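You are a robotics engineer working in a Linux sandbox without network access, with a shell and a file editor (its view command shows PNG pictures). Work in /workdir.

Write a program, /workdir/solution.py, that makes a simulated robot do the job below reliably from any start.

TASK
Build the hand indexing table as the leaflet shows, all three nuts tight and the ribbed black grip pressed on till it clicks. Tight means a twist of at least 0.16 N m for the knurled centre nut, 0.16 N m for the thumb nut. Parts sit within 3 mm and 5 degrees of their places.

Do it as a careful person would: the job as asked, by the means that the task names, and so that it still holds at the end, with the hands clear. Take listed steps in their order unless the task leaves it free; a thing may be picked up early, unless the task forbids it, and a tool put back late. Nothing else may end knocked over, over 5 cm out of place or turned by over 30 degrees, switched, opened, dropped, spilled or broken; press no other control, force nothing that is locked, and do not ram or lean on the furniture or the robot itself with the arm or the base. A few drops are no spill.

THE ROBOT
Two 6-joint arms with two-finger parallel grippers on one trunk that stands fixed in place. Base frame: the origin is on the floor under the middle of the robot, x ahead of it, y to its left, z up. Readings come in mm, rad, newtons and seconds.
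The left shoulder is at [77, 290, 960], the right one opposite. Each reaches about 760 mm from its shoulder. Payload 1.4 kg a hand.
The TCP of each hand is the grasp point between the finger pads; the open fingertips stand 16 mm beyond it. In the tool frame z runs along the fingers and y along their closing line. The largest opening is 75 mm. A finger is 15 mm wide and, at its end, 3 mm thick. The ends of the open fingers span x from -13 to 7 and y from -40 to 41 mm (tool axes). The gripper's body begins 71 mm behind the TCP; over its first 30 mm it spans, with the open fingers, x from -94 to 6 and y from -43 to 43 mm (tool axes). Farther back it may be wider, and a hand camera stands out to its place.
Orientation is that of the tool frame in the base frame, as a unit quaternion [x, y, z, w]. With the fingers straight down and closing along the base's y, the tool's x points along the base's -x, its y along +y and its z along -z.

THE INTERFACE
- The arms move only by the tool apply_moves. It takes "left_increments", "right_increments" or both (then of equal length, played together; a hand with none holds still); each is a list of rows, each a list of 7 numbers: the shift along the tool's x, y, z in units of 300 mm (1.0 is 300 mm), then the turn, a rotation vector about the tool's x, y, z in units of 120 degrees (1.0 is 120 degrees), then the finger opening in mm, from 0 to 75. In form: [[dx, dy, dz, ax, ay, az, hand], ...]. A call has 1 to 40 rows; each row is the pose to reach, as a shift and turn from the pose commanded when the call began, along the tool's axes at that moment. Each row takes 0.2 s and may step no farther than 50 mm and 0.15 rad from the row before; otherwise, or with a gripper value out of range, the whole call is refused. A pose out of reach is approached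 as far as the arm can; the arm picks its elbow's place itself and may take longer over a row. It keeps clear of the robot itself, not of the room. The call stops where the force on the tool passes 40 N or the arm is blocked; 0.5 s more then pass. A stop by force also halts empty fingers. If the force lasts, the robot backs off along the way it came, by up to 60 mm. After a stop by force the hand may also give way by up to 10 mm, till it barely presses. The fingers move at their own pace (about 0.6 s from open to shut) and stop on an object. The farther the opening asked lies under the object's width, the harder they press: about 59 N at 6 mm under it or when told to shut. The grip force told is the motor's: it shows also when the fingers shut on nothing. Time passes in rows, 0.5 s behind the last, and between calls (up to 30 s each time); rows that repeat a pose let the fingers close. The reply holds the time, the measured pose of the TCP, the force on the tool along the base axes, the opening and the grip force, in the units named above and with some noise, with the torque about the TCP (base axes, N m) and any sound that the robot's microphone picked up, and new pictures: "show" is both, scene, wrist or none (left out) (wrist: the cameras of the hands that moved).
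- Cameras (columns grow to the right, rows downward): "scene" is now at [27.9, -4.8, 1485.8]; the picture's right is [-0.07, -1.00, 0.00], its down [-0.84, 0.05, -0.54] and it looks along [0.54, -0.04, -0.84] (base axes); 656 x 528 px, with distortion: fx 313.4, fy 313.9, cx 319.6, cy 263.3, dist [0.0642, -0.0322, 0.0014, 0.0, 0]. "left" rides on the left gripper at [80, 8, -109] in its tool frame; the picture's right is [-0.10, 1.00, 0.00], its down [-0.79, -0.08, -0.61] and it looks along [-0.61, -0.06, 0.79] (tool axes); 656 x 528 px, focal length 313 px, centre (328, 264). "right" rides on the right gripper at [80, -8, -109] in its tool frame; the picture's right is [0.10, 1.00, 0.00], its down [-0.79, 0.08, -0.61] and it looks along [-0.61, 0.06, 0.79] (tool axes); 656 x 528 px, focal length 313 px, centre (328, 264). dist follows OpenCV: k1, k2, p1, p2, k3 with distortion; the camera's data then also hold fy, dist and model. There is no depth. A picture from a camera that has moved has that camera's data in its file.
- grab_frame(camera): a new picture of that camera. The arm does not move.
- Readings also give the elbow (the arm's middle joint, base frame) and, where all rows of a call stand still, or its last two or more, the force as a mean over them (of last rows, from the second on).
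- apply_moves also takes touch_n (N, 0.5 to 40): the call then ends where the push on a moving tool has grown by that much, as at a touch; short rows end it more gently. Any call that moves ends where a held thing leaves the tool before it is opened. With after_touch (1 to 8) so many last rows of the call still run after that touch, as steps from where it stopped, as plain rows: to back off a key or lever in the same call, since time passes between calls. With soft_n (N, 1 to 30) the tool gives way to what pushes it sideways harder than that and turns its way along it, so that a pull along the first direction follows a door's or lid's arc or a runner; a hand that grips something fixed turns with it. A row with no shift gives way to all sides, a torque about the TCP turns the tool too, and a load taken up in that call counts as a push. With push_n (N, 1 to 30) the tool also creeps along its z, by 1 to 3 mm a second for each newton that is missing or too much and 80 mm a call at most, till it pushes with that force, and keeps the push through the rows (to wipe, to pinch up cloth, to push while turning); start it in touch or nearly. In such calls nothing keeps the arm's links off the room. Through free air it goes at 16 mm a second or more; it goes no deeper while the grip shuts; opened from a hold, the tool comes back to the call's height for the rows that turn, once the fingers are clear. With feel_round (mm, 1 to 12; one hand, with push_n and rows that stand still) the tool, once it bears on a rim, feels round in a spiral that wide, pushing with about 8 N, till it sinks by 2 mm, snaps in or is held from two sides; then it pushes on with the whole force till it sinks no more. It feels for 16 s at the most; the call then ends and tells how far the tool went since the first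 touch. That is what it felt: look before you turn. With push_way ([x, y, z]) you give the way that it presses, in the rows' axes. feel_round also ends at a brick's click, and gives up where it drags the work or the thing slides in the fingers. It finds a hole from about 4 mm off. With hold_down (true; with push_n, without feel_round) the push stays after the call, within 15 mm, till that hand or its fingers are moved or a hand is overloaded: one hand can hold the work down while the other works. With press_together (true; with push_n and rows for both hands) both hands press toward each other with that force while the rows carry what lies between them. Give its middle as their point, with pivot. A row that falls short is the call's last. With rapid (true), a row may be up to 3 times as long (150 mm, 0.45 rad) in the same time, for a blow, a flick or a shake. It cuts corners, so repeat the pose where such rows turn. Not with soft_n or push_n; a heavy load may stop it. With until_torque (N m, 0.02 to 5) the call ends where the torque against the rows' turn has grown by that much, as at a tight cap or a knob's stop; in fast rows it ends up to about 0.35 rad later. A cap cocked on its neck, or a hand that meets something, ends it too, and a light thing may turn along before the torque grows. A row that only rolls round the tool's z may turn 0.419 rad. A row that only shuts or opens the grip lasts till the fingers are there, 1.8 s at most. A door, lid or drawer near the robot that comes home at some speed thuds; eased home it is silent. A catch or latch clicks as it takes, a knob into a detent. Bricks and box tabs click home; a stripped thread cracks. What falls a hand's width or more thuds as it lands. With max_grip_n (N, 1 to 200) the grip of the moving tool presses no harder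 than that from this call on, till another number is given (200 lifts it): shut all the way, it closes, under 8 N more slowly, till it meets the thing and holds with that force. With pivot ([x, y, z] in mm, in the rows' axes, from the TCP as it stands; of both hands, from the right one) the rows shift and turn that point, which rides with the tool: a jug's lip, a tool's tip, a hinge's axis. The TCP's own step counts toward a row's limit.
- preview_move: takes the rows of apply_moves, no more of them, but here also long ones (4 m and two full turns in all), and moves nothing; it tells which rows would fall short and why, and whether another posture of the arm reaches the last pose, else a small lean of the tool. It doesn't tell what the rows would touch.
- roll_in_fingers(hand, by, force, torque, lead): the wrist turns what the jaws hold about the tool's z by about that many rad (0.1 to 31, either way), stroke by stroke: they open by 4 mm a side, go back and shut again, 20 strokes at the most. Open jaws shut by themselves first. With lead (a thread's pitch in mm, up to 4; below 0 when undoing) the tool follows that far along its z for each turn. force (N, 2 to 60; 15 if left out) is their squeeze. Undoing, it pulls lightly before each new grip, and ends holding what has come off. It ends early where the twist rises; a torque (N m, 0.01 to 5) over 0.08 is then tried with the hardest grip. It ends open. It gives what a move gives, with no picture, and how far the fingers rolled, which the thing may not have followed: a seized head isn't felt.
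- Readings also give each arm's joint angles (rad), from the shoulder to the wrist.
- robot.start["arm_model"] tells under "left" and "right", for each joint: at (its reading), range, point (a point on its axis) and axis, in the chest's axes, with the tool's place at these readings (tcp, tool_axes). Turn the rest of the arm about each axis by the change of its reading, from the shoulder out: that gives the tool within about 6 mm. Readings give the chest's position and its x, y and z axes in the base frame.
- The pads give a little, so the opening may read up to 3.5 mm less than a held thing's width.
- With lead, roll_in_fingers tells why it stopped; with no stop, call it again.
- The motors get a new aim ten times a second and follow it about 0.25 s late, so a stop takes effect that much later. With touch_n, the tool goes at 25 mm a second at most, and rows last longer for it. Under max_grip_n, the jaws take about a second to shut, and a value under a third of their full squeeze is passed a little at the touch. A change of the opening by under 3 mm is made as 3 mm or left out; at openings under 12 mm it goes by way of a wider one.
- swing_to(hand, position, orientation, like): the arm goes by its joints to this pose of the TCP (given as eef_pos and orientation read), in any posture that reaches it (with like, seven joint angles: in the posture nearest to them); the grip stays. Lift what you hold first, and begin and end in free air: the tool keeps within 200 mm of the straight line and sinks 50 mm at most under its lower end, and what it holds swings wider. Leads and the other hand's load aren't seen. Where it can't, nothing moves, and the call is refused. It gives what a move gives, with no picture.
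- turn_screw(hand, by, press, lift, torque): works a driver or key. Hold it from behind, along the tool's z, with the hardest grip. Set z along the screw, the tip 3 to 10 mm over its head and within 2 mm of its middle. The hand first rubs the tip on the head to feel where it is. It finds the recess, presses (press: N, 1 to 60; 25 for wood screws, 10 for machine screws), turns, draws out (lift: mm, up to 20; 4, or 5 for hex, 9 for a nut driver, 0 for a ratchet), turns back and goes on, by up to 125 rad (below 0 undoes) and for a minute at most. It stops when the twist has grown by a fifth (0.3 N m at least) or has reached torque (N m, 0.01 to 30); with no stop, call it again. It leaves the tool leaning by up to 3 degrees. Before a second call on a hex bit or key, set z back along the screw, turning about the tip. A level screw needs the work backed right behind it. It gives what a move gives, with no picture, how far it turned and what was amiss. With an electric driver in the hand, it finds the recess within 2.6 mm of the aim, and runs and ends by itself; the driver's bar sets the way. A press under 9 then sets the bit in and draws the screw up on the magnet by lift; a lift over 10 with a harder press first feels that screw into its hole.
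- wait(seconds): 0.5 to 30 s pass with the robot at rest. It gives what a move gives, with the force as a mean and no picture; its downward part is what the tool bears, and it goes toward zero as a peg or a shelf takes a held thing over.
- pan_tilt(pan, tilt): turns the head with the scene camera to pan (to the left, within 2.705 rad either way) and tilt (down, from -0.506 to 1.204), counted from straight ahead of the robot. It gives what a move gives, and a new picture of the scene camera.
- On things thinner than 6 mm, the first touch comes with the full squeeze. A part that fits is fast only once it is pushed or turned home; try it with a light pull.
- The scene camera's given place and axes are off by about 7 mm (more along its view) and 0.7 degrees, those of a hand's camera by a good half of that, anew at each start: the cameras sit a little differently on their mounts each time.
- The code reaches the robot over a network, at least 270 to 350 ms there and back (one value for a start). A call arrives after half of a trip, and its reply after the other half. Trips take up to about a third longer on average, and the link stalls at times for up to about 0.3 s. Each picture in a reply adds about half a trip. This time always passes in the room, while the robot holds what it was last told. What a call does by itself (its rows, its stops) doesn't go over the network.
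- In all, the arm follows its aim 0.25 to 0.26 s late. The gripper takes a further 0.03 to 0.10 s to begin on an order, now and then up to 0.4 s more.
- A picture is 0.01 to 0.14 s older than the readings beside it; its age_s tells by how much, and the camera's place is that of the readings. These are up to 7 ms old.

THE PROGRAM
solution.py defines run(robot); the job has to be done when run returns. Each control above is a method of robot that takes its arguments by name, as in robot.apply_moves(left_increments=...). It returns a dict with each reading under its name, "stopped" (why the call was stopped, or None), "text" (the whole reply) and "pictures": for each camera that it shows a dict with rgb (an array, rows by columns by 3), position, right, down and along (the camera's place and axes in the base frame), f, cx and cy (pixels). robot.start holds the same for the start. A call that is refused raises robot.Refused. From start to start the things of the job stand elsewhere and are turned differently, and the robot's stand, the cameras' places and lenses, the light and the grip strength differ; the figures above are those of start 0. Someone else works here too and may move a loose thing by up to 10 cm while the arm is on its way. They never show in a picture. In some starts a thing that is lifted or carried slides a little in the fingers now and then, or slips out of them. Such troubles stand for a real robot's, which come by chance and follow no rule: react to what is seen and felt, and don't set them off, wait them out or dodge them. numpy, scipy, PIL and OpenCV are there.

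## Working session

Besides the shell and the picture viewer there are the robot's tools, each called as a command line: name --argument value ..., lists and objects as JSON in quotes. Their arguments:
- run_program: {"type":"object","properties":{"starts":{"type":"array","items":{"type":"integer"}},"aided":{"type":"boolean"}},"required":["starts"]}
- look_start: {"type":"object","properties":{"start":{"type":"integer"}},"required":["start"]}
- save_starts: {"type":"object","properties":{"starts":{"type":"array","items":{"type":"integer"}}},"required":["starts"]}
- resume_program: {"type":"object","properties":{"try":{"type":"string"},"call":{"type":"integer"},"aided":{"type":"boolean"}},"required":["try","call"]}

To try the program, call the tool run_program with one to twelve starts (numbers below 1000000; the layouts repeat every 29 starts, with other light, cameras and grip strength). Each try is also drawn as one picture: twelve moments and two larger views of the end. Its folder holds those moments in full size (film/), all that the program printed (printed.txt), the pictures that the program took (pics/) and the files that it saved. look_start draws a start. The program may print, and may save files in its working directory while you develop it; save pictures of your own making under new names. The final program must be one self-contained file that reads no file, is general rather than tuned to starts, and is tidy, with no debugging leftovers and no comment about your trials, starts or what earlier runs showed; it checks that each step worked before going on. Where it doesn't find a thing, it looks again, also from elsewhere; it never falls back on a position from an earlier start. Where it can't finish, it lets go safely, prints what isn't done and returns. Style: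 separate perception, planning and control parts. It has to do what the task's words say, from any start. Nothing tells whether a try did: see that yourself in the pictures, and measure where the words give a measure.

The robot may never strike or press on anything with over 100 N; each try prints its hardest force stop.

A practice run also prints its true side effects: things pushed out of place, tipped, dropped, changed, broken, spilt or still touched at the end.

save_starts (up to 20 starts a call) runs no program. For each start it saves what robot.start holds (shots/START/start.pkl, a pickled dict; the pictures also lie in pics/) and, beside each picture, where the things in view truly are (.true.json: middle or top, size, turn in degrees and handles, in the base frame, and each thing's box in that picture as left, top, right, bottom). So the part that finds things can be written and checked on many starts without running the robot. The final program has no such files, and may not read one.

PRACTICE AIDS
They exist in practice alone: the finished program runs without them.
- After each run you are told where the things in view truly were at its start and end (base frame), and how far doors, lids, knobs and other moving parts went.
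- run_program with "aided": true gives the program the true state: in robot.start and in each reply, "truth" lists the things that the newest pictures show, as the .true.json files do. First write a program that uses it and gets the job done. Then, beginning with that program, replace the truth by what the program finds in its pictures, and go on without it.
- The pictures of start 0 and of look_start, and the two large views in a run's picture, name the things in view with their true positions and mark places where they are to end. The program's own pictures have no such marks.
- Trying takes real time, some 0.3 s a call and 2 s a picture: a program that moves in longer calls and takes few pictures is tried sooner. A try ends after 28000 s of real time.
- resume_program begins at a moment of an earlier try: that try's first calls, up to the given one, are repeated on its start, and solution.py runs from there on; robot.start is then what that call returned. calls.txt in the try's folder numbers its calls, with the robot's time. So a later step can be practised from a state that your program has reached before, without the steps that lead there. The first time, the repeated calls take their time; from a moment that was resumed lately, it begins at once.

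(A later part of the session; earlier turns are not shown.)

```bash
cd /workdir && cat src/f_world.py
```

```text
# ======================================================================================
# Perception III: what lies where on the bench, kept up to date from all three cameras
# ======================================================================================

WORK_AREA = np.array([170, -560]), np.array([850, 620])


def spread(R, shift, turn):
    """The covariance of a body's twist, from deviations along and about its parent's axes."""
    both = np.kron(np.eye(2), R)
    return both.T @ np.diag(np.r_[np.broadcast_to(shift, 3), np.broadcast_to(turn, 3) * DEG] ** 2) @ both


def model_noise(T, share):
    """What a small error in a body's size does to its pose before the camera."""
    toward = np.r_[inv(T)[:3, 3] * share, 0, 0, 0]
    return np.outer(toward, toward) + spread(np.eye(3), 0.1, 0.08)


def depth_off(T, goal, way, eye):
    """How far a body seen at T is short of goal, given that it is on the way there and that its distance from the
    eye is uncertain."""
    off, ray = (goal - T)[:3, 3], unit(T[:3, 3] - eye)
    across = ray - way * (ray @ way)
    return (off - ray * np.clip(off @ across / (across @ across + 0.03), -7, 7)) @ way


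def level(T, rest):
    """The pose nearest to T in which a body lies as in rest."""
    return pose([*T[:2, 3], rest[2, 3]], rot(Z * heading(T @ inv(rest))) @ rest[:3, :3])


@dataclass(eq=False)
class Part:
    kind: Kind
    T: np.ndarray = None  # None while its place isn't known
    rest: np.ndarray = None  # how it lies, as a pose in the room without place and heading
    in_holder: bool = False
    fitted: bool = False

    @property
    def shape(self):
        return self.kind.holder[1] if self.in_holder else self.kind.shape


class World:
    def __init__(self):
        self.base = self.leaflet = None
        self.parts = [Part(kind) for kind in STEPS for _ in kind.seats]
        self.clutter = []

    def bodies(self, but=None):
        """All known bodies in the room; of the part left out, its holder stays."""
        known = [(BASE, self.base), (LEAFLET, self.leaflet)] + self.clutter
        known += [(part.shape, part.T) for part in self.parts if part is not but]
        if but is not None and but.in_holder:
            known.append((but.kind.holder[0], but.T))
        return [(shape, T) for shape, T in known if T is not None]

    def find_fixtures(self, view, hands):
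        """Finds the base and the leaflet in a picture of the whole bench."""
        camera, on_bench = inv(view.T), pose(BENCH * Z)
        hidden = view.cover([(shape, camera @ T) for shape, T in hands])
        found = search(view, BASE, on_bench, (-0.4, 0.4), *WORK_AREA, hidden, 1)
        if not found or found[0][0] < 0.55:
            return False
        fit = locate(view, BASE, camera @ found[0][1], spread(np.eye(3), [8, 8, 0.1], [0.1, 0.1, 5]), reach=4)
        base = level(view.T @ fit.T, on_bench)
        found = search(view, LEAFLET_FOOT, on_bench, (-0.4, 0.4), base[:2, 3] + [60, -350], base[:2, 3] + [450, 350],
                       hidden | view.cover([(BASE, fit.T)]), 1)
        if not found or fit.support < 0.25:
            return False
        fit = locate(view, LEAFLET, camera @ found[0][1], spread(np.eye(3), [8, 15, 0.1], [0.1, 0.1, 3]), reach=6)
        self.base, self.leaflet = base, level(view.T @ fit.T, on_bench)
        return True

    def survey(self, view, hands):
        """Looks over the whole bench for the parts whose place isn't known, largest first."""
        camera = inv(view.T)
        for part in sorted(self.parts, key=lambda part: -np.prod(np.ptp(part.kind.shape.corners, axis=0))):
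            if part.T is not None:
                continue
            hidden = view.cover([(shape, camera @ T) for shape, T in self.bodies() + hands], 1)
            kind = part.kind
            part.in_holder = kind.holder is not None
            part.rest = pose(BENCH * Z) @ (pose(kind.holder[2] * Z) if part.in_holder else kind.rests[0])
            found = search(view, part.shape, part.rest, (-0.9, 0.9) if part.in_holder else kind.yaws, *WORK_AREA,
                           hidden, 1)
            if found and found[0][0] > 0.4:
                part.T = found[0][1]


class Eye:
    """One picture from a hand's camera, and what it tells about the arm and the things in it."""

    def __init__(self, arm, view, world):
        self.arm, self.model, self.view, self.world, self.q = arm, arm.model, view, world, arm.q
        self.model.moved_to(self.q)

    @property
    def camera(self):
        self.view.T = self.model.camera(self.q)
        return self.view.T

    def hand(self):
        tool = inv(self.model.mount())
        return [(finger_shape(round(self.arm.width)), tool), (PALM, tool)]

    def others(self, part=None, load=True):
        """All that may hide a part, or the base when there is none, in the camera's frame."""
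        camera, arm = inv(self.camera), self.arm
        bodies = [(shape, camera @ T) for shape, T in self.world.bodies(part) if part or shape is not BASE]
        if arm.load and load:
            bodies.append((arm.load.part.kind.shape, inv(self.model.mount()) @ arm.load.T))
        return self.hand() + bodies

    def see_hand(self):
        """Corrects the camera's mount by the hand's own edges."""
        marks = hand_marks(round(self.arm.width))
        expected = self.model.expect(lambda x: inv(self.model.mount(x)), spread(np.eye(3), [0.4, 0.4, 0.7], 0.15))
        T, cov, _ = expected
        starts = [None] + [slide(self.view, marks, shifted(T, Z * z), cov, (), 24) for z in (-8, -4, 0, 4, 8)]
        fit = max((fit_edges(self.view, marks, T, cov, start=start) for start in starts), key=lambda fit: fit.support)
        if fit.support > 0.35:
            self.model.learn(expected, fit)
        return fit.support > 0.35

    def expect(self, T, shift=0, turn=0, share=0.001):
        noise = model_noise(inv(self.camera) @ T, share) + spread(T[:3, :3], shift, turn)
        return self.model.expect(lambda x: inv(self.model.camera(self.q, x)) @ T, noise)

    def see_base(self):
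        """Corrects the arm's model by the base; tells whether it was seen well."""
        base, others = self.world.base, self.others()
        expected = self.expect(base)
        T, cov, _ = expected
        fits = [locate(self.view, BASE, T, cov, others)]
        if np.trace(cov[:3, :3]) > 4 ** 2:
            found = search(self.view, BASE, pose(BENCH * Z), heading(base) + np.array([-0.15, 0.15]),
                           base[:2, 3] - 90, base[:2, 3] + 70, self.view.cover(self.hand()), 1)
            fits += [fit_edges(self.view, BASE, T, cov, self.hand(), (20, 12, 6, 3.5, 2.5), inv(self.camera) @ rough)
                     for _, rough in found]
        fit = max(fits, key=lambda fit: fit.support)
        if fit.support > 0.35 and fit.count > 120:
            self.model.learn(expected, fit)
            return True
        return False

    def likeness(self, shape, T, others):
        return likeness(self.view, *template(self.view, shape, T), self.view.cover(others))

    def see_part(self, part, radius):
        """Finds a loose part within a radius of where it was; tells whether it did."""
        kind, others = part.kind, self.others(part)
        others = [body for body in others if not (part.in_holder and body[0] is kind.holder[0])]
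        centre, best = part.T[:2, 3], (0, None, None)
        yaws = heading(part.T) + np.array([-0.7, 0.7]) if part.in_holder else kind.yaws
        found = search(self.view, part.shape, part.rest, yaws, centre - radius, centre + radius,
                       self.view.cover(others), 2)
        for rough in [part.T] + [T for score, T in found if score > 0.35]:
            for turn in (0, np.pi / 2) if kind is SHELL else (0,):
                expected = self.expect(spin(Z, turn, rough[:3, 3]) @ rough, [5, 5, 0.2], [0.3, 0.3, 15], 0.006)
                fit = locate(self.view, part.shape, *expected[:2], others)
                if fit.count > 40 and fit.support > 0.25:
                    quality = fit.support * self.likeness(part.shape, fit.T, others)
                    best = max(best, (quality, expected, fit), key=lambda entry: entry[0])
        quality, expected, fit = best
        if quality < 0.15:
            return False
        self.model.learn(expected, fit)
        part.T = level(self.camera @ fit.T, part.rest)
        return True

    def see_load(self):
        """Measures how the held part sits in the fingers; tells whether it was seen there. Its distance from the
        camera shows poorly, so half of that is taken from where it was gripped."""
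        load, camera = self.arm.load, inv(self.model.mount())
        shape, others, R = load.part.kind.shape, self.others(load.part, False), load.T[:3, :3]
        firm = locate(self.view, shape, camera @ load.gripped, spread(R, [1.2, 0.5, 1.2], [0.7, 1.5, 0.7]), others)
        slid = locate(self.view, shape, camera @ load.T, spread(R, [4, 0.7, 4], [2, 8, 2]), others)
        fit = slid if slid.support > firm.support + 0.06 else firm
        if fit.support < 0.22:
            return False
        ray = unit(fit.T[:3, 3])
        load.T = inv(camera) @ shifted(fit.T, 0.5 * ray * (ray @ (camera @ load.gripped - fit.T)[:3, 3]))
        if fit is slid:
            load.gripped = load.T
        return True

    def see_seated(self, part, goal):
        """The pose in which a part is seen near its seat, or None."""
        T, cov, _ = self.expect(goal, 2, 3, 0.004)
        fit = locate(self.view, part.kind.shape, T, cov, self.others(part))
        return self.camera @ fit.T if fit.support > 0.22 and fit.count > 30 else None
```

```bash
cd /workdir && cat src/g_planning.py src/h_control.py
```

```text
# ======================================================================================
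# Planning: grasps that work at both ends, places to set things down, and free paths
# ======================================================================================

Stance = namedtuple("Stance", "T back opening")  # a tool pose, the free way out of it, the fingers' opening there
Transfer = namedtuple("Transfer", "cost arm grasp pick place goal")
SLACK = 0.035
JOINT_LEVERS = np.array([550, 550, 420, 260, 200, 110])  # mm that the hand may move for a rad of each joint
LIFTS = (0, 35, 70, 120, 180)


class Planner:
    """Plans for one arm among given bodies."""

    def __init__(self, arm, bodies):
        self.arm, self.model = arm, arm.model
        self.bodies = list(bodies) + [(PLATFORM, self.model.frame(self.model.x))]

    def clearance(self, T, opening, load=None, also=()):
        """The least gap round the hand; load is a body in the tool's frame that rides along."""
        parts = [(finger_shape(round(opening)), T, 0), (WRIST, T, 6)]
        parts += [(load[0], T @ load[1], 0)] if load else []
        least = 15.0
        for shape, place, margin in parts:
            least = min(least, carry(place, shape.corners)[:, 2].min() - BENCH - margin)
            for other, where in self.bodies + list(also):
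                if least > 0:
                    least = min(least, gap(shape, place, other, where, least + margin) - margin)
        return least

    def strain(self, T):
        """A cost for tool poses that grows near the joints' limits, infinite beyond them."""
        q = self.model.joints(T)
        slack = self.model.chain.slack(q)
        cost = 0.04 / np.maximum(slack, 0.01) + 0.05 * q[..., 5] ** 2 + 0.3 * (q[..., 4] - np.pi / 2) ** 2
        return np.where(slack > SLACK, cost, np.inf)

    def ranked(self, tools, shifts):
        """The indices and costs of the tool poses that are in reach with each of the shifts."""
        cost = np.max([self.strain(pose(shift) @ tools) for shift in shifts], axis=0)
        return [(k, cost[k]) for k in np.argsort(cost) if np.isfinite(cost[k])]

    def stance(self, T, openings, margin, body):
        """How the hand gets in and out at a pose round a body, or None where it has no room."""
        for opening in openings:
            if self.clearance(T, opening) < margin or self.clearance(T, opening, also=[body]) < 0.5:
                continue
            for back in (-T[:3, 2], unit(Z - T[:3, 2]), Z):
                way = [shifted(T, back * d) for d in (8, 18, 32, 50, 70)]
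                if np.isfinite(self.strain(way[-1])) and all(
                        self.clearance(P, opening, also=[body]) > min(margin, 1.5) for P in way):
                    return Stance(T, back, opening)
        return None

    def pick_stance(self, kind, place, grasp, T):
        openings = [min(75, grasp.width + extra) for extra in (20, 11)]
        stance = self.stance(T, openings, 2.0, (kind.shape, place))
        if stance and all(self.clearance(shifted(T, Z * d), grasp.width) > 2 for d in (12, 25)):
            return stance
        return None

    def place_stance(self, kind, goal, grasp, T, travel):
        stance = self.stance(T, [grasp.width + 8, grasp.width + 5.5], 1.0, (kind.shape, goal))
        if stance and all(self.clearance(shifted(T, travel * s), grasp.width) > 1 for s in (0.3, 0.65, 1)):
            return stance
        return None

    def transfer(self, kind, place, goals, travel, limit=np.inf):
        """The cheapest way to take a part at place to one of the goals, entering along -travel."""
        options = []
        for g, grasp in enumerate(kind.grasps):
            picks = dict(self.ranked(place @ kind.same @ grasp.T, [0 * Z, 25 * Z]))
            for k, pick_cost in picks.items():
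                for n, cost in self.ranked(goals @ kind.same[k] @ grasp.T, [0 * Z, travel]):
                    options.append((grasp.cost + pick_cost + cost, g, k, n))
        picks, places = {}, {}
        for cost, g, k, n in sorted(options):
            if cost >= limit:
                break
            grasp = kind.grasps[g]
            tool = goals[n] @ kind.same[k] @ grasp.T
            key = (g, tool.round(1).tobytes())
            if picks.get((g, k), True) and key not in places:
                places[key] = self.place_stance(kind, goals[n], grasp, tool, travel)
            if places.get(key) and (g, k) not in picks:
                picks[g, k] = self.pick_stance(kind, place, grasp, place @ kind.same[k] @ grasp.T)
            if places.get(key) and picks[g, k]:
                return Transfer(cost, self.arm, grasp, picks[g, k], places[key], goals[n])
        return None

    def free(self, q_from, q_to, opening, load, margin):
        """Whether the hand keeps the margin on the joints' straight way."""
        count = 2 + int(np.abs(q_to - q_from) @ JOINT_LEVERS / 14)
        tools = self.model.tool(np.linspace(q_from, q_to, count)[1:-1]) if count > 2 else []
        return all(self.clearance(T, opening, load) > margin for T in tools)

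    def raised(self, q, height):
        """The joints with the hand lifted by about height, and drawn in where reach demands it."""
        T = self.model.tool(q)
        inward = unit((self.model.chain.points[0] - T[:3, 3]) * [1, 1, 0])
        for share in (0, 0.3, 0.6, 1):
            higher = self.model.joints(shifted(T, height * (Z + share * inward)))
            if self.model.chain.slack(higher) > 0:
                return higher
        return q - np.array([0, height / 450, 0, 0, 0, 0])

    def route(self, q_from, q_to, opening, load=None, margin=10):
        """Joint waypoints of the lowest free way between two postures, or None."""
        ends = [self.clearance(self.model.tool(q), opening, load) for q in (q_from, q_to)]
        for first, second in sorted(((a, b) for a in LIFTS for b in LIFTS), key=sum):
            a, b = self.raised(q_from, first) if first else q_from, self.raised(q_to, second) if second else q_to
            near_from, near_to = (min(margin, end - 1.5) for end in ends)
            middle = min(margin, near_from if not first else margin, near_to if not second else margin)
            if (self.free(a, b, opening, load, middle) and self.free(q_from, a, opening, load, near_from)
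                    and self.free(b, q_to, opening, load, near_to)):
                return [a] * bool(first) + [b] * bool(second) + [q_to]
        return None

    def outlook(self, target, distance, yaw, lean):
        """The tool pose whose camera looks at a point; yaw and lean count from the arm's own plane."""
        outward = target - self.model.chain.points[0]
        azimuth = np.arctan2(outward[1], outward[0])
        R = rot(Z * azimuth) @ rot(-Y * lean * DEG) @ rot(Z * yaw * DEG) @ np.diag([-1.0, 1, -1])
        return pose(target - R @ (self.model.mount()[:3, 3] + distance * unit(np.array([-0.3, 0, 0.95]))), R)

    def stroke(self, T, centre, opening):
        """The tool poses of a long free clockwise turn about the vertical through centre, and where T is in it."""
        tools = spin(Z, np.arange(24, -25, -1) * 7.5 * DEG, centre) @ T
        strain = np.maximum(self.strain(tools), self.strain(shifted(tools, 8 * Z)))
        ends = [24, 24]
        while ends[1] - ends[0] < 26:
            costs = [strain[k] if 0 <= k <= 48 else np.inf for k in (ends[0] - 1, ends[1] + 1)]
            side = int(np.argmin(costs))
            k = ends[side] + 2 * side - 1
            if not np.isfinite(costs[side]):
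                break
            if self.clearance(tools[k], opening) < 1:
                strain[k] = np.inf
            else:
                ends[side] = k
        return tools[ends[0]:ends[1] + 1], 24 - ends[0]


# ======================================================================================
# Control I: moving one arm. Its joints are soft and stick, so rows lead the way they go.
# ======================================================================================

ROW_UNITS = np.r_[np.full(3, 300.0), np.full(3, 120 * DEG)]
STIFFNESS = np.array([75.0, 80, 80, 10, 10, 10])  # N m for each rad that a joint is off its aim
FRICTION = np.array([0.13, 0.42, 0.38, 0.24, 0.22, 0.25]) * DEG  # how far each joint trails its aim
DITHER = np.array([0.3, 1.0, 1.0, 0.6, 0.5, 0.7]) * DEG


class Trouble(Exception):
    """A step didn't go as planned; the message says what was seen or felt."""


@dataclass
class Load:
    part: Part
    T: np.ndarray  # the part's pose in the tool's frame
    gripped: np.ndarray  # the same, when the fingers closed or it last slid


class Arm:
    def __init__(self, robot, side):
        start = robot.start
        self.robot, self.side, self.load = robot, side, None
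        self.chain = Chain(start["arm_model"][side], pose(start["chest position"], np.transpose(start["chest axes"])))
        self.read(start)
        self.model = Calibration(self.chain, inv(self.chain.forward(self.q)) @ View(start["pictures"][side]).T)
        self.aim, self.opening = self.q, min(75.0, self.width)

    def read(self, reply):
        self.reply = reply
        turn = Rotation.from_quat(reply[f"{self.side}_orientation"]).as_matrix()
        self.q = self.chain.inverse(pose(reply[f"{self.side}_eef_pos"], turn))
        self.width = reply[f"{self.side}_gripper_width"]

    @property
    def T(self):
        return self.model.tool(self.q)

    def bodies(self):
        return [(finger_shape(round(self.width)), self.T), (WRIST, self.T)]

    @property
    def point(self):
        """Where forces act, in the tool's frame: at the middle of the load."""
        return carry(self.load.T, np.mean(self.load.part.kind.shape.bounds, axis=0)) if self.load else 0 * Z

    def give(self, q, push=0 * Z):
        """How far beyond q the joints must aim to bear the load and to push with a force."""
        weight = self.load.part.kind.weight if self.load else 0
        return self.chain.torques(q, self.point, push + weight * Z) / STIFFNESS

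    def play(self, path, opening=None, push=0 * Z, **options):
        """Runs rows of joints; opening and push are one value or one for each row."""
        if not np.isfinite(path).all():
            raise Trouble(f"the {self.side} arm doesn't reach that far")
        aims, openings = [self.aim], [self.opening]
        for q, width in zip(np.clip(path + self.give(path, push), *self.chain.limits.T),
                            np.broadcast_to(self.opening if opening is None else opening, len(path))):
            count = 1 + int(max(np.divide(apart(*self.chain.forward(np.array([aims[-1], q]))), (45, 0.145))))
            aims += list(np.linspace(aims[-1], q, count + 1)[1:])
            openings += [width] * count
        for first in range(1, len(aims), 40):
            chunk = slice(first, first + 40)
            start = inv(self.chain.forward(self.aim))
            rows = [[*(to_twist(start @ T) / ROW_UNITS).tolist(), float(width)]
                    for T, width in zip(self.chain.forward(np.array(aims[chunk])), openings[chunk])]
            self.read(self.robot.apply_moves(**{f"{self.side}_increments": rows}, **options))
            self.aim, self.opening = aims[chunk][-1], openings[chunk][-1]
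            short = [key for key in self.reply if key.startswith(f"{self.side} hand")]
            if self.reply["stopped"] or short:
                self.aim = self.q + self.give(self.q)
                raise Trouble(f"the {self.side} arm stopped: {self.reply['stopped'] or short[0]}")

    def lead(self, path):
        """The rows that make the joints follow a path in spite of their friction."""
        path = np.vstack([self.q, path])
        stuck, rows = np.zeros(6), []
        for before, q in zip(path, path[1:]):
            stuck = np.clip(stuck + 3 * (q - before), -FRICTION, FRICTION)
            rows.append(q + stuck)
        return np.array(rows)

    def glide(self, waypoints, opening=None, step=32):
        """Goes through joint waypoints, easing in and out."""
        points = np.vstack([self.q] + list(waypoints))
        lengths = np.r_[0, np.cumsum((np.abs(np.diff(points, axis=0)) * JOINT_LEVERS).max(1) + 1e-6)]
        fine = np.array([np.interp(np.linspace(0, lengths[-1], 60), lengths, joint) for joint in points.T]).T
        tools = self.chain.forward(fine)
        steps = [max(d / step, a / 0.1) for d, a in (apart(A, B) for A, B in zip(tools, tools[1:]))]
        effort = np.r_[0, np.cumsum(steps) + 1e-9 * np.arange(1, 60)]
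        count = int(effort[-1]) + 3
        speed = np.minimum(1, np.minimum(np.arange(count) + 0.5, count - 0.5 - np.arange(count)) / 2)
        marks = np.cumsum(speed) / speed.sum() * effort[-1]
        self.play(self.lead(np.array([np.interp(marks, effort, joint) for joint in fine.T]).T), opening)

    def straight(self, T, step):
        """Joints along the straight line from here to a tool pose."""
        here = self.T
        turn, count = rotvec(here[:3, :3].T @ T[:3, :3]), int(np.ceil(max(np.divide(apart(here, T), (step, 0.05)))))
        shares = np.linspace(0, 1, max(count, 1) + 1)[1:]
        return self.model.joints(np.array([pose((1 - s) * here[:3, 3] + s * T[:3, 3], here[:3, :3] @ rot(turn * s))
                                           for s in shares]))

    def line(self, T, step=10, opening=None, **options):
        self.play(self.lead(self.straight(T, step)), opening, **options)

    def settle(self, T, opening=None):
        """Goes to a near pose and shakes the friction out; what is left is the command's own error."""
        q = self.model.joints(T)
        swings = np.repeat([1, -0.8, 0.62, -0.46, 0.32, -0.2, 0], 2)[:-1]
        self.play(np.vstack([self.straight(T, 12), q + swings[:, None] * DITHER]), opening)
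        self.aim = self.q + self.give(self.q)

    def wiggle(self, T, way, level):
        """Presses the load along a way while it circles and rocks about a pose, the more the higher the level."""
        count = np.arange(26)
        swell = np.minimum(1, np.minimum(count + 1, 25 - count) / 5)[:, None]
        u = unit(np.cross(way, X))
        circle, rock = (swell * (np.outer(np.cos(a), u) + np.outer(np.sin(a), np.cross(way, u)))
                        for a in (count * 2 * np.pi / 7, count * 2 * np.pi / -11))
        rock = 0.5 * rock + np.outer(np.sin(count * 2 * np.pi / 9), way) * swell
        centre = carry(T, self.point)
        tools = [pose(centre + 1.3 * level * c, rot(r * (0.6 + 0.5 * level) * DEG)) @ pose(-centre) @ T
                 for c, r in zip(circle, rock)]
        self.play(self.lead(self.model.joints(np.array(tools))), push=(1.5 + 0.8 * level) * way)

    def slide(self, T, push):
        """Draws the load to a pose while it pushes with a force."""
        path = np.linspace(self.q, self.model.joints(T), 4)[[0, 1, 2, 3, 3]]
        self.play(self.lead(path), push=push)

    def fingers(self, opening, **options):
        """Moves the fingers while the arm stays where it is and pushes on nothing."""
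        self.play(np.array([self.q] * 4), opening, **options)

    def view(self):
        view = View(self.robot.grab_frame(camera=self.side)["pictures"][self.side])
        self.q = self.chain.inverse(view.T @ inv(self.model.nominal_mount))
        return view
```

```bash
cd /workdir && cat src/i_skills.py dbg.py x6.py x7.py x8.py
```

```text
# ======================================================================================
# Control II: the skills of the job, each checked by sight or touch
# ======================================================================================

class Fitter:
    def __init__(self, robot):
        self.robot, self.world = robot, World()
        self.arms = [Arm(robot, side) for side in ("left", "right")]

    def planner(self, arm, part=None):
        others = [body for other in self.arms if other is not arm for body in other.bodies()]
        return Planner(arm, self.world.bodies(part) + others)

    def look(self, arm):
        eye = Eye(arm, arm.view(), self.world)
        eye.base_seen = eye.see_base()
        return eye

    def travel(self, arm, T, opening=None):
        load = arm.load and (arm.load.part.kind.shape, arm.load.T)
        target = arm.model.joints(T)
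        width = arm.width if opening is None else max(opening, arm.width)
        route = np.isfinite(target).all() and self.planner(arm).route(arm.q, target, width, load)
        if not route:
            raise Trouble(f"no free way for the {arm.side} arm")
        arm.glide(route, opening)

    @staticmethod
    def park_pose(arm):
        foot = arm.chain.points[0]
        return pose([foot[0] + 200, 1.45 * foot[1], 1000], np.diag([-1.0, 1, -1]))

    def park(self, arm):
        if apart(arm.T, self.park_pose(arm))[0] > 50:
            self.travel(arm, self.park_pose(arm))

    def overview(self):
        view = View(self.robot.pan_tilt(pan=0.05, tilt=1.0)["pictures"]["scene"])
        return view, [body for arm in self.arms for body in arm.bodies()]

    def get_ready(self):
        for arm in self.arms:
            Eye(arm, View(self.robot.start["pictures"][arm.side]), self.world).see_hand()
            arm.glide([arm.model.joints(self.park_pose(arm))], 75)
        view, hands = self.overview()
        if not self.world.find_fixtures(view, hands):
            raise Trouble("the base and the leaflet weren't found")
        self.world.survey(view, hands)
        for arm in self.arms:
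            self.calibrate(arm)
            self.park(arm)

    def calibrate(self, arm):
        """Looks at the base from several sides."""
        target, good = carry(self.world.base, [-15, 0, 15]), 0
        for yaw, distance in ((0, 270), (0, 230), (60, 230), (25, 210), (-60, 230), (-25, 210), (0, 200), (40, 250)):
            planner = self.planner(arm)
            views = [planner.outlook(target, distance, yaw, lean) for lean in range(5 + 15 * (good % 2), 50, 5)]
            views = [T for T in views if np.isfinite(planner.strain(T)) and planner.clearance(T, 75) > 8]
            if views and good < 5:
                self.travel(arm, views[0], 75)
                eye = self.look(arm)
                eye.see_hand()
                good += eye.base_seen
        if good < 3:
            raise Trouble(f"the {arm.side} camera doesn't make out the base")

    def plan(self, part, seats, arms):
        kind, best = part.kind, None
        goals = np.vstack([self.world.base @ seat @ kind.alike for seat in seats])
        for arm in arms:
            planner = Planner(arm, self.world.bodies(part))
            best = planner.transfer(kind, part.T, goals, -kind.way * (kind.entry + 5),
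                                    best.cost if best else np.inf) or best
        if best is None:
            raise Trouble(f"no way to take the {kind.name}")
        return best

    def pick(self, part, seats):
        plan = self.plan(part, seats, self.arms)
        arm = plan.arm
        for other in self.arms:
            if other is not arm:
                self.park(other)
        for _ in range(3):
            self.travel(arm, shifted(plan.pick.T, 70 * plan.pick.back), 75)
            eye = self.look(arm)
            if not (eye.see_part(part, 30) or eye.see_part(part, 140)):
                raise Trouble(f"the {part.kind.name} isn't where it was")
            before, plan = plan, self.plan(part, seats, [arm])
            if np.all(np.less(apart(before.pick.T, plan.pick.T), (15, 0.3))):
                break
        hold = inv(part.T) @ plan.pick.T
        arm.settle(shifted(plan.pick.T, 28 * plan.pick.back), plan.pick.opening)
        before = part.T
        if not self.look(arm).see_part(part, 12) or apart(before, part.T)[0] > 6:
            raise Trouble(f"the {part.kind.name} has moved")
        if part.kind.yaws == (0, 0):
            part.T = pose(part.T[:3, 3], before[:3, :3])
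        target = part.T @ hold
        arm.line(target, 6)
        for _ in range(2):
            if apart(arm.T, target)[0] > 1.5:
                arm.line(target)
        at = inv(arm.T) @ part.T
        arm.fingers(0, max_grip_n=45)
        if abs(arm.width + 1 - plan.grasp.width) > 3.5:
            raise Trouble(f"the fingers closed to {arm.width} mm on the {part.kind.name}")
        off = to_twist(at @ hold) * [1, 0, 1, 0, 1, 0]
        held = from_twist(off) @ inv(hold)
        arm.load = Load(part, held, held)
        if part.in_holder:
            self.world.clutter.append((part.kind.holder[0], part.T))
        part.T, part.in_holder = None, False
        arm.line(shifted(arm.T, 25 * Z), 6)
        return plan

    def present(self, plan):
        """Brings the held part to just before its seat's entry; returns the tool's pose when seated."""
        arm, kind = plan.arm, plan.arm.load.part.kind
        entry = -kind.way * (kind.entry + 4)
        self.travel(arm, shifted(plan.place.T, entry + 25 * plan.place.back))
        for _ in range(2):
            if not self.look(arm).see_load():
                raise Trouble(f"the {kind.name} isn't seen in the fingers")
            seated = plan.goal @ inv(arm.load.T)
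            if np.linalg.norm(np.cross((seated - arm.T)[:3, 3], kind.way)) < 1.2 and apart(arm.T, shifted(seated, entry))[0] < 4:
                break
            arm.settle(shifted(seated, entry))
        return seated

    def sight(self, arm, goal):
        """Looks at the held part; returns the tool's pose that brings it to goal."""
        if not self.look(arm).see_load():
            raise Trouble(f"the {arm.load.part.kind.name} isn't seen in the fingers")
        return goal @ inv(arm.load.T)

    def feed(self, arm, goal, way, tolerance=2.0):
        """Feeds the held part along a way to goal. Where it bears on a rim it is slid towards the middle, where it
        jams it is wiggled."""
        def offset():
            whole = (goal - arm.T @ arm.load.T)[:3, 3]
            return whole @ way, whole - way * (whole @ way)

        seated, force, stuck = goal @ inv(arm.load.T), 0.5, 0
        for _ in range(50):
            before, aside = offset()
            guess = 0.12 * stuck * rot(way * 2.4 * stuck) @ X
            toward = unit(aside + guess)
            if not stuck:
                step = min(14, before + 6)
                arm.line(shifted(seated, way * (step - before)), 2.5)
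            elif stuck % 3 == 0 or (stuck == 1 and np.linalg.norm(aside) < 0.6):
                arm.wiggle(shifted(seated, -way * before), way, min(1 + stuck // 4, 4))
            else:
                arm.slide(shifted(seated, guess + 0.8 * toward - way * before), 2 * way + force * toward)
            free = before - offset()[0] > (2.5 if stuck else step - 5) and offset()[0] > tolerance
            if not free:
                seated = self.sight(arm, goal)
                log('   feed', stuck, 'depth %.1f' % offset()[0], 'aside', offset()[1].round(1), 'f %.2f' % force, 'off %.1f' % depth_off(arm.T @ arm.load.T, goal, way, arm.model.camera(arm.q)[:3, 3]))
                if offset()[0] < 5 and depth_off(arm.T @ arm.load.T, goal, way, arm.model.camera(arm.q)[:3, 3]) < tolerance:
                    return
                if stuck % 3:
                    force = np.clip(force + np.clip(0.15 * ((offset()[1] + guess) @ toward + 0.8), -0.4, 0.35), 0.2, 2.5)
            stuck = 0 if free else stuck + 1
            if stuck > 18:
                break
        raise Trouble(f"the {arm.load.part.kind.name} stays {offset()[0]:.0f} mm short of its seat")

    def release(self, arm, stance, place):
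        """Lets the part down at a place, opens and backs out."""
        part = arm.load.part
        arm.load, part.T = None, place
        arm.play(np.array([arm.q] * 2))
        arm.fingers(stance.opening)
        arm.line(shifted(arm.T, 25 * stance.back), 5)
        arm.line(shifted(arm.T, 45 * stance.back), 12)


# ---------------- development only ----------------
import pickle as _pk, time as _tm, os as _os
np.set_printoptions(suppress=True,precision=2,linewidth=200)
_LOG=open('log.txt','a');_FITS=[];_N=[0];_REP=[]
def log(*a):
    print(f'[{_N[0]}]',*a,file=_LOG,flush=True)
_name={id(BASE):'base',id(LEAFLET):'leaflet'}
for _k in STEPS:
    _name[id(_k.shape)]=_k.name
    if _k.holder: _name[id(_k.holder[1])]=_k.name+'+'
def _draw(view,items,size=420):
    pts=[view.project(carry(T,visible_edges(view,s,T,o)[:,:3])) for s,T,o in items]
    al=np.vstack(pts)
    if len(al): c=(al.max(0)+al.min(0))/2;r=int(np.ptp(al,axis=0).max()/2+25)
    else: c=view.centre;r=328
    k=size/(2*r);M=np.array([[-k,0,size/2+k*c[0]],[0,-k,size/2+k*c[1]]])
    im=cv2.warpAffine((255*(view.rgb[:,:,::-1]/255)**.8).astype(np.uint8),M,(size,size),flags=cv2.INTER_CUBIC)
    for p,col in zip(pts,[(255,0,255),(255,255,0),(0,0,255),(255,0,0)]*5):
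        for q in p@M[:,:2].T+M[:,2]: cv2.circle(im,tuple((q*16).astype(int).tolist()),11,col,-1,cv2.LINE_AA,4)
    return im
_locate=locate;_seen=[]
def locate(view,shape,guess,cov,others=(),reach=12):
    f=_locate(view,shape,guess,cov,others,reach);_seen.append((f,shape,guess,others));return f
def _wrap_eye(name):
    orig=getattr(Eye,name)
    def w(self,*a,**k):
        _seen.clear();t=_tm.process_time();before=self.camera.copy();r=orig(self,*a,**k)
        if _seen:
            f,sh,g,o=max(_seen,key=lambda e:e[0].support*(e[0].count>30))
            if f.count:
                log(name,self.arm.side,_name.get(id(sh)),'ok' if r is not None and r is not False else 'NO','sup',np.array([e[0].support for e in _seen]),'n',f.count,'d',to_twist(inv(g)@f.T)*[1,1,1,57,57,57],'cam moved',(self.camera-before)[:3,3],'%.1fs'%(_tm.process_time()-t))
                im=_draw(self.view,[(sh,f.T,o)]);cv2.putText(im,f'{_N[0]} {name[4:]} {f.support:.2f}',(3,14),0,.5,(0,0,255),1);cv2.imwrite(f'o{_N[0]:04d}_{name[4:]}.jpg',im)
                _FITS.append(dict(others=[(_name[id(a)],b) for a,b in o if id(a) in _name],n=_N[0],what=name,side=self.arm.side,name=_name.get(id(sh)),T=f.T,support=f.support,cam=self.camera,q=self.q,width=self.arm.width,mount=self.model.mount(),ok=r is not None and r is not False))
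        return r
    setattr(Eye,name,w)
for _n in [n for n in dir(Eye) if n.startswith('see_')]: _wrap_eye(_n)
class _Spy:
    def __init__(s,r): s.r=r;s.start=r.start;s.Refused=r.Refused
    def __getattr__(s,n):
        f=getattr(s.r,n)
        def w(**k):
            rep=f(**k)
            if n!='preview_move': _N[0]+=1
            _REP.append((n,k,{a:(b if a!='pictures' else {c:{x:y for x,y in p.items() if x!='rgb'} for c,p in b.items()}) for a,b in rep.items()}))
            odd={a:b for a,b in rep.items() if b is not None and not a.startswith(('left_','right_','chest','head','left joints','right joints')) and a not in('text','time','pictures','taken','stops so far')}
            if odd: log(n,odd)
            return rep
        return w
def snapshot(F,tag,*more):
    r=F.robot;F.robot=None
    for a in F.arms: a.robot=None
    class P(_pk.Pickler):
        def persistent_id(s,o):
            if isinstance(o,Kind): return ('k',o.name)
            if isinstance(o,Shape):
                for k in STEPS:
                    if k.holder and o is k.holder[0]: return ('h',k.name)
            if isinstance(o,type) and o.__name__ in globals() and o.__module__==Arm.__module__: return ('c',o.__name__)
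    P(open(f'snap{_N[0]}.pkl','wb')).dump((F,_N[0],more));log('snapshot',tag)
    F.robot=r
    for a in F.arms: a.robot=r
def restore(path,robot):
    class U(_pk.Unpickler):
        def persistent_load(s,p):
            if p[0]=='c': return globals()[p[1]]
            k=[k for k in STEPS if k.name==p[1]][0];return k if p[0]=='k' else k.holder[0]
    F,_N[0],more=U(open(path,'rb')).load();F.robot=robot
    for a in F.arms:
        a.robot=robot
        if not hasattr(a,'aim'): a.aim=a.chain.inverse(a.command)
    return (F,*more)
def finish():
    _pk.dump((_FITS,_REP),open('dbg.pkl','wb'))
def state(arm,seated,tag):
    log(tag,'pos',(arm.T-seated)[:3,3],'tilt',rotvec(arm.T[:3,:3]@seated[:3,:3].T)/DEG,'F',arm.reply[arm.side+'_wrist_force'],'w',arm.width)
_settle=Arm.settle
def _s(self,T,opening=None):
    _settle(self,T,opening);q=self.model.joints(T)
    a=self.chain.torques(self.q,self.point,-Z)/STIFFNESS/FRICTION
    log('  settle',self.side[0],'err',(self.T-T)[:3,3].round(1),'extra weight %.2f'%(a@((self.q-q)/FRICTION)/(a@a)),'w',self.width)
Arm.settle=_s
def fit_plain(F,part,seats):
    W=F.world;kind=part.kind
    plan=F.pick(part,seats[kind]);arm=plan.arm
    log('==',kind.name,arm.side,'lean',np.arccos(min(1,-plan.place.T[2,2]))/DEG,'w',arm.width,'t',arm.reply['time'])
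    seats[kind]=[s for s in seats[kind] if apart(W.base@s,plan.goal)[0]>5]
    seated=F.present(plan);state(arm,seated,'presented')
    F.feed(arm,plan.goal,kind.way)
    log('held at',to_twist(inv(W.base)@arm.T@arm.load.T)[:3])
    F.release(arm,plan.place,plan.goal)
    T=F.look(arm).see_seated(part,plan.goal);log('seen',None if T is None else to_twist(inv(plan.goal)@T)*[1,1,1,57,57,57])
    part.fitted=True;snapshot(F,kind.name)
def run(robot):
    robot=_Spy(robot)
    try:
        F=Fitter(robot);W=F.world;F.get_ready();snapshot(F,'ready')
        seats={k:list(k.seats) for k in STEPS}
        for part in W.parts[:7]:
            fit_plain(F,part,seats)
    except Exception:
        import traceback;print(traceback.format_exc()[-300:]);log(traceback.format_exc()[-300:])
    finish()
def fit_plain(F,part,seats):
    W=F.world;kind=part.kind
    plan=F.pick(part,seats[kind]);arm=plan.arm
    log('==',kind.name,arm.side,'lean',np.arccos(min(1,-plan.place.T[2,2]))/DEG,'w',arm.width,'t',arm.reply['time'])
    seats[kind]=[s for s in seats[kind] if apart(W.base@s,plan.goal)[0]>5]
    seated=F.present(plan);state(arm,seated,'presented')
    F.feed(arm,plan.goal,kind.way)
    log('held at',to_twist(inv(W.base)@arm.T@arm.load.T)[:3])
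    F.release(arm,plan.place,plan.goal)
    T=F.look(arm).see_seated(part,plan.goal);log('seen',None if T is None else to_twist(inv(plan.goal)@T)*[1,1,1,57,57,57])
    part.fitted=True;snapshot(F,kind.name)
def tq(arm,tag,goal,hold):
    r=arm.reply;s=arm.side
    log(tag,'z %.1f'%((arm.T@inv(hold))[2,3]-goal[2,3]),'xy',((arm.T@inv(hold))-goal)[:2,3].round(1),'lag',((arm.aim-arm.q)/DEG).round(1),'Tq',r[s+'_wrist_torque'],'F',r[s+'_wrist_force'],'w',arm.width,'g',r[s+'_grasp_force'],'t',r['time'])
def nut(F,part,seats,grip=20,n=14):
    W=F.world;kind=part.kind
    plan=F.pick(part,seats[kind]);arm=plan.arm;goal=plan.goal
    log('==',kind.name,arm.side,'lean',np.arccos(min(1,-plan.place.T[2,2]))/DEG,'w',arm.width,'t',arm.reply['time'])
    seats[kind]=[s for s in seats[kind] if apart(W.base@s,plan.goal)[0]>5]
    seated=F.present(plan);state(arm,seated,'presented');snapshot(F,'nut presented',goal,arm.side,seats)
    F.feed(arm,shifted(goal,(kind.entry-1.5)*Z),kind.way,2.5)
    log('held at',to_twist(inv(W.base)@arm.T@arm.load.T)[:3]);hold=inv(arm.load.T)
    tools,k=Planner(arm,W.bodies(part)).stroke(shifted(goal@hold,1*Z),goal[:3,3],plan.grasp.width+10)
    log('stroke',len(tools),k)
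    q=arm.model.joints(tools);q0=arm.model.joints(shifted(tools,3*Z))
    if k: arm.play(arm.lead(q0[:k][::-1]),0,push=-1.5*Z,max_grip_n=grip);tq(arm,'back',goal,hold)
    for i in range(n):
        arm.play(arm.lead(np.vstack([q[:1],q[:1],q])),0,push=-1.*Z*(i<3),max_grip_n=grip);tq(arm,f'stroke {i}',goal,hold)
        if i in(0,4): F.look(arm).see_load();log('held at',to_twist(inv(W.base)@arm.T@arm.load.T)[:3])
        lag=abs((arm.aim-arm.q)[5])/DEG
        arm.play(np.array([arm.q]*2),plan.grasp.width+10)
        if lag>1.2: break
        arm.play(arm.lead(q[::-1]));tq(arm,'   back',goal,hold)
    F.release(arm,plan.place._replace(opening=plan.grasp.width+10),plan.goal)
    T=F.look(arm).see_seated(part,plan.goal);log('seen',None if T is None else to_twist(inv(plan.goal)@T)*[1,1,1,57,57,57])
    part.fitted=True;snapshot(F,kind.name)
def run(robot):
    robot=_Spy(robot)
    try:
        F,=restore('/workdir/runs/021_start1/snap210.pkl',robot);W=F.world
        seats={k:list(k.seats) for k in STEPS}
        seats[THUMB_NUT]=[THUMB_NUT.seats[1]]
        nut(F,W.parts[7],seats)
    except Exception:
        import traceback;print(traceback.format_exc()[-300:]);log(traceback.format_exc()[-300:])
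    finish()
def fit_plain(F,part,seats):
    W=F.world;kind=part.kind
    plan=F.pick(part,seats[kind]);arm=plan.arm
    log('==',kind.name,arm.side,'lean',np.arccos(min(1,-plan.place.T[2,2]))/DEG,'w',arm.width,'t',arm.reply['time'])
    seats[kind]=[s for s in seats[kind] if apart(W.base@s,plan.goal)[0]>5]
    seated=F.present(plan);state(arm,seated,'presented')
    F.feed(arm,plan.goal,kind.way)
    log('held at',to_twist(inv(W.base)@arm.T@arm.load.T)[:3])
    F.release(arm,plan.place,plan.goal)
    T=F.look(arm).see_seated(part,plan.goal);log('seen',None if T is None else to_twist(inv(plan.goal)@T)*[1,1,1,57,57,57])
    part.fitted=True;snapshot(F,kind.name)
def tq(arm,tag,goal,hold):
    r=arm.reply;s=arm.side
    log(tag,'z %.1f'%((arm.T@inv(hold))[2,3]-goal[2,3]),'xy',((arm.T@inv(hold))-goal)[:2,3].round(1),'lag',((arm.aim-arm.q)/DEG).round(1),'Tq',r[s+'_wrist_torque'],'F',r[s+'_wrist_force'],'w',arm.width,'g',r[s+'_grasp_force'],'t',r['time'])
def nut(F,part,seats,grip=20,n=14):
    W=F.world;kind=part.kind
    plan=F.pick(part,seats[kind]);arm=plan.arm;goal=plan.goal
    log('==',kind.name,arm.side,'lean',np.arccos(min(1,-plan.place.T[2,2]))/DEG,'w',arm.width,'t',arm.reply['time'])
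    seats[kind]=[s for s in seats[kind] if apart(W.base@s,plan.goal)[0]>5]
    seated=F.present(plan);state(arm,seated,'presented');snapshot(F,'nut presented',goal,arm.side,seats)
    F.feed(arm,shifted(goal,(kind.entry-1.5)*Z),kind.way,2.5)
    log('held at',to_twist(inv(W.base)@arm.T@arm.load.T)[:3]);hold=inv(arm.load.T)
    tools,k=Planner(arm,W.bodies(part)).stroke(shifted(goal@hold,1*Z),goal[:3,3],plan.grasp.width+10)
    log('stroke',len(tools),k)
    q=arm.model.joints(tools);q0=arm.model.joints(shifted(tools,3*Z))
    if k: arm.play(arm.lead(q0[:k][::-1]),0,push=-1.5*Z,max_grip_n=grip);tq(arm,'back',goal,hold)
    for i in range(n):
        arm.play(arm.lead(np.vstack([q[:1],q[:1],q])),0,push=-1.*Z*(i<3),max_grip_n=grip);tq(arm,f'stroke {i}',goal,hold)
        if i in(0,4): F.look(arm).see_load();log('held at',to_twist(inv(W.base)@arm.T@arm.load.T)[:3])
        lag=abs((arm.aim-arm.q)[5])/DEG
        arm.play(np.array([arm.q]*2),plan.grasp.width+10)
        if lag>1.2: break
        arm.play(arm.lead(q[::-1]));tq(arm,'   back',goal,hold)
    F.release(arm,plan.place._replace(opening=plan.grasp.width+10),plan.goal)
    T=F.look(arm).see_seated(part,plan.goal);log('seen',None if T is None else to_twist(inv(plan.goal)@T)*[1,1,1,57,57,57])
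    part.fitted=True;snapshot(F,kind.name)
def run(robot):
    robot=_Spy(robot)
    try:
        F,=restore('/workdir/runs/022_start1/snap266.pkl',robot);W=F.world;part=W.parts[9];kind=part.kind
        seats={k:list(k.seats) for k in STEPS}
        plan=F.pick(part,kind.seats);arm=plan.arm;goal=plan.goal
        log('==',kind.name,arm.side,'lean',np.arccos(min(1,-plan.place.T[2,2]))/DEG,'w',arm.width,'x',plan.place.T[:3,0])
        seated=F.present(plan);state(arm,seated,'presented');snapshot(F,'grip presented',goal,arm.side,plan.place)
        try: F.feed(arm,shifted(goal,-11*Y),Y)
        except Trouble as e: log(e)
        seated=F.sight(arm,goal);state(arm,seated,'fed');last=0
        for f in (3,6,10,14,18,22,26,30):
            depth=(seated-arm.T)[1,3];q=arm.model.joints(shifted(seated,-Y*depth))
            try: arm.play(np.array([q]*6),0,push=np.interp(range(6),[-1,3],[last,f])[:,None]*Y,max_grip_n=200)
            except Trouble as e: log(e)
            last=f;state(arm,seated,f'push {f}');log('   q err',(arm.q-q)/DEG)
            F.look(arm).see_load();log('   held',to_twist(inv(goal)@arm.T@arm.load.T)*[1,1,1,57,57,57])
            if 'click' in arm.reply['text']: log([l for l in arm.reply['text'].split('\n') if 'click' in l]);break
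        arm.play(np.array([arm.q]*6),0,push=np.interp(range(6),[-1,4],[last,0])[:,None]*Y);state(arm,seated,'eased')
        F.release(arm,plan.place,goal)
        T=F.look(arm).see_seated(part,plan.goal);log('seen',None if T is None else to_twist(inv(plan.goal)@T)*[1,1,1,57,57,57])
        part.fitted=True;snapshot(F,kind.name)
        fit_plain(F,W.parts[10],seats)
        nut(F,W.parts[11],seats,30)
    except Exception:
        import traceback;print(traceback.format_exc()[-300:]);log(traceback.format_exc()[-300:])
    finish()
```

```bash
cd /workdir && cat t6.py dev.py util.py zo.py mo.py; ls runs shots; ls runs/024_start1 | head -50; nproc; free -g
```

```text
from dev import *
LAY=pickle.load(open('layouts.pkl','rb'))
KIND={k.name:k for k in STEPS}
def layout(i):
    d=pickle.load(open(f'shots/{i}/start.pkl','rb'));TR=truth(i)
    arms={s:types.SimpleNamespace(side=s,model=Calibration(Chain(d['arm_model'][s],pose(d['chest position'])),np.eye(4))) for s in('left','right')}
    g=[t for t in TR if t['name']=='sample gear'];l=[t for t in TR if 'table leaflet' in t['name']]
    B=flat(g[0]['centre'][0]+96,g[0]['centre'][1]+464,740) if g else LAY[i][0]
    L=flat(*l[0]['centre'][:2],740,(l[0]['yaw']+90)*DEG)@pose([-96.5,0,0]) if l else LAY[i][1] if i<13 else B@pose([170,0,0])
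    items=[[KIND[NAMES[t['name']]],true_pose(t)] for t in TR if t['name'] in NAMES]
    extra=[(k.holder[0],T) for k,T in items if k.holder]
    return arms,B,L,items,extra
if __name__=='__main__':
  for i in map(int,sys.argv[1:]) if sys.argv[1:] else range(29):
    arms,B,L,items,extra=layout(i);t0=time.time();out=f'{i} {B[:2,3].round()} n{len(items)}'
    for kind in STEPS:
        for it,seat in zip(sorted([x for x in items if x[0] is kind],key=lambda x:-x[1][1,3]),kind.seats):
            bodies=[(BASE,B),(LEAFLET,L)]+extra+[(k.shape,T) for k,T in items if T is not it[1]]
            best=None
            for a in arms.values():
                p=Planner(a,bodies).transfer(kind,it[1],B@seat@kind.alike,-kind.way*(kind.entry+5),best.cost if best else np.inf)
                best=p or best
            lean=lambda T:int(round(np.arccos(min(1,-T[2,2]))/DEG))
            out+=f' |{kind.name[-5:]} '+(f'{best.arm.side[0]}{lean(best.pick.T)}/{lean(best.place.T)}' if best else f'NONE{it[1][:2,3].round()}')
            it[1]=B@seat
    print(out,'%.0fs'%(time.time()-t0),flush=True)
import glob,sys,pickle,json,time,types
def build(skip=()):
    return ''.join(open(f).read() for f in sorted(glob.glob('/workdir/src/*.py')) if not any(k in f for k in skip))
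exec(compile(build(),'/workdir/built.py','exec'))
open('/workdir/built.py','w').write(build())
from util import truth,montage
np.set_printoptions(suppress=True,precision=2,linewidth=170)
NAMES={'thrust bearing':'thrust bearing','worm wheel':'worm wheel','slotted face plate':'face plate','worm shaft':'worm shaft','half shell':'half shell','saddle clamp':'saddle clamp','thumb nut':'thumb nut','knurled centre nut':'centre nut','ribbed hand grip':'hand grip'}
def true_pose(t):
    n=NAMES[t['name']];y=t['yaw']*DEG+(np.pi/2 if n in('hand grip','half shell','saddle clamp') else 0)
    T=flat(*t['centre'][:2],t['centre'][2] if n in('worm shaft','hand grip') else 740,y)
    return T@pose([0,10,0]) if n=='worm shaft' else T
def scene_pic(i):
    return pickle.load(open(f'/workdir/runs/006_start{i}/park.pkl' if i<12 else f'/workdir/shots/{i}/start.pkl','rb'))['pictures']['scene']
import numpy as np, cv2, json, pickle, glob
def loadpic(path):
    d=json.load(open(path.replace('.png','.json')))
    d={k:(np.array(v) if isinstance(v,list) else v) for k,v in d.items()}
    d['rgb']=cv2.imread(path)[:,:,::-1].copy()
    return d
def ray(p,u,v):
    K=np.array([[p['f'],0,p['cx']],[0,p.get('fy',p['f']),p['cy']],[0,0,1]])
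    x=cv2.undistortPoints(np.array([[[u,v]]],float),K,np.array(p.get('dist',np.zeros(5)),float))[0,0]
    return p['right']*x[0]+p['down']*x[1]+p['along']
def onplane(p,u,v,z):
    r=ray(p,u,v);return p['position']+r*(z-p['position'][2])/r[2]
def truth(i):
    T={}
    for c in ['scene','left','right']:
        for t in json.load(open(f'/workdir/shots/{i}/pics/000_{c}.true.json'))['things']:
            T[(t['name'],tuple(t['centre']))]=t
    return list(T.values())
def montage(ims,cols,path,size=None):
    if size: ims=[cv2.resize(i,size,interpolation=cv2.INTER_CUBIC if size[0]>i.shape[1] else cv2.INTER_AREA) for i in ims]
    ims=list(ims)
    while len(ims)%cols: ims.append(np.zeros_like(ims[0]))
    cv2.imwrite(path,np.vstack([np.hstack(ims[k:k+cols]) for k in range(0,len(ims),cols)]))
# zo.py run:n:what ...  raw zoomed crops round a fit, with sparse overlay
from shp import *
S={'base':BASE,**{k.name:k.shape for k in STEPS}}
ims=[];cache={}
for a in sys.argv[1:]:
    r,n,w=a.split(':');d=glob.glob(f'runs/{r}')[0]
    O=cache.get(d) or cache.setdefault(d,observations([d]))
    f=[f for f in O if f['n']==int(n) and w in f['what']][0];v=View(util.loadpic(f['file']));sh=S[f['name'].rstrip('+')]
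    p=v.project(carry(f['T'],visible_edges(v,sh,f['T'])[:,:3]));c=(p.max(0)+p.min(0))/2;rr=np.ptp(p,axis=0).max()/2+14;size=520;k=size/(2*rr);M=np.array([[-k,0,size/2+k*c[0]],[0,-k,size/2+k*c[1]]])
    im=cv2.warpAffine((255*(v.rgb[:,:,::-1]/255)**.6).astype(np.uint8),M,(size,size),flags=cv2.INTER_CUBIC)
    for q in (p@M[:,:2].T+M[:,2])[::2]: cv2.circle(im,tuple((q*16).astype(int).tolist()),11,(255,255,0),-1,cv2.LINE_AA,4)
    ims.append(im)
montage(ims,min(3,len(ims)) if len(ims)!=4 else 2,'m.png')
import sys,glob,cv2,numpy as np
from util import montage
d=sys.argv[1] if '/' in sys.argv[1] else sorted(glob.glob(f'runs/{int(sys.argv[1]):03d}_*'))[0]
lo,hi=(int(sys.argv[2]),int(sys.argv[3])) if len(sys.argv)>3 else (0,9999)
pat=sys.argv[4] if len(sys.argv)>4 else ''
fs=[f for f in sorted(glob.glob(d+'/o[0-9]*.jpg')) if lo<=int(f.split('/')[-1][1:5])<=hi and any(p in f.split('/')[-1] for p in pat.split(','))]
n=len(fs);cols=min(n,3 if n<=6 else 4 if n<=12 else 5);sz=420 if n<=6 else 350 if n<=12 else 290
montage([cv2.imread(f) for f in fs[:25]],cols,'m.png',(sz,sz));print(n)
runs:
003_start17
004_start17
005_start17
006_start0
006_start1
006_start10
006_start11
006_start2
006_start3
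006_start4
006_start5
006_start6
006_start7
006_start8
006_start9
007_start17
008_start17
009_start17
010_start17
011_start17
012_start17
013_start17
014_start1
014_start14
014_start28
014_start3
015_start28
015_start3
016_start3
017_start3
018_start3
019_start3
020_start1
020_start10
020_start2
020_start3
021_start1
022_start1
023_start1
024_start1

shots:
0
1
10
11
12
13
14
15
16
17
18
19
2
20
21
22
23
24
25
26
27
28
3
4
5
6
7
8
9
calls.txt
dbg.pkl
film
film.png
log.txt
o0268_part.jpg
o0270_part.jpg
o0272_part.jpg
o0279_base.jpg
o0279_load.jpg
o0281_base.jpg
o0281_load.jpg
o0284_base.jpg
o0284_load.jpg
o0286_base.jpg
o0286_load.jpg
o0287_base.jpg
o0287_load.jpg
o0289_base.jpg
o0289_load.jpg
o0291_base.jpg
o0291_load.jpg
o0293_base.jpg
o0293_load.jpg
o0295_base.jpg
o0295_load.jpg
o0297_base.jpg
o0297_load.jpg
o0299_base.jpg
o0299_load.jpg
o0301_base.jpg
o0301_load.jpg
o0303_base.jpg
o0303_load.jpg
o0309_base.jpg
o0309_seated.jpg
o0312_base.jpg
o0312_part.jpg
o0314_base.jpg
o0314_part.jpg
o0320_base.jpg
o0320_load.jpg
o0322_base.jpg
o0322_load.jpg
o0326_base.jpg
o0326_load.jpg
o0331_base.jpg
o0331_seated.jpg
o0334_base.jpg
o0334_part.jpg
2
               total        used        free      shared  buff/cache   available
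Mem:               3           0           3           0           0           3
Swap:              0           0           0
```

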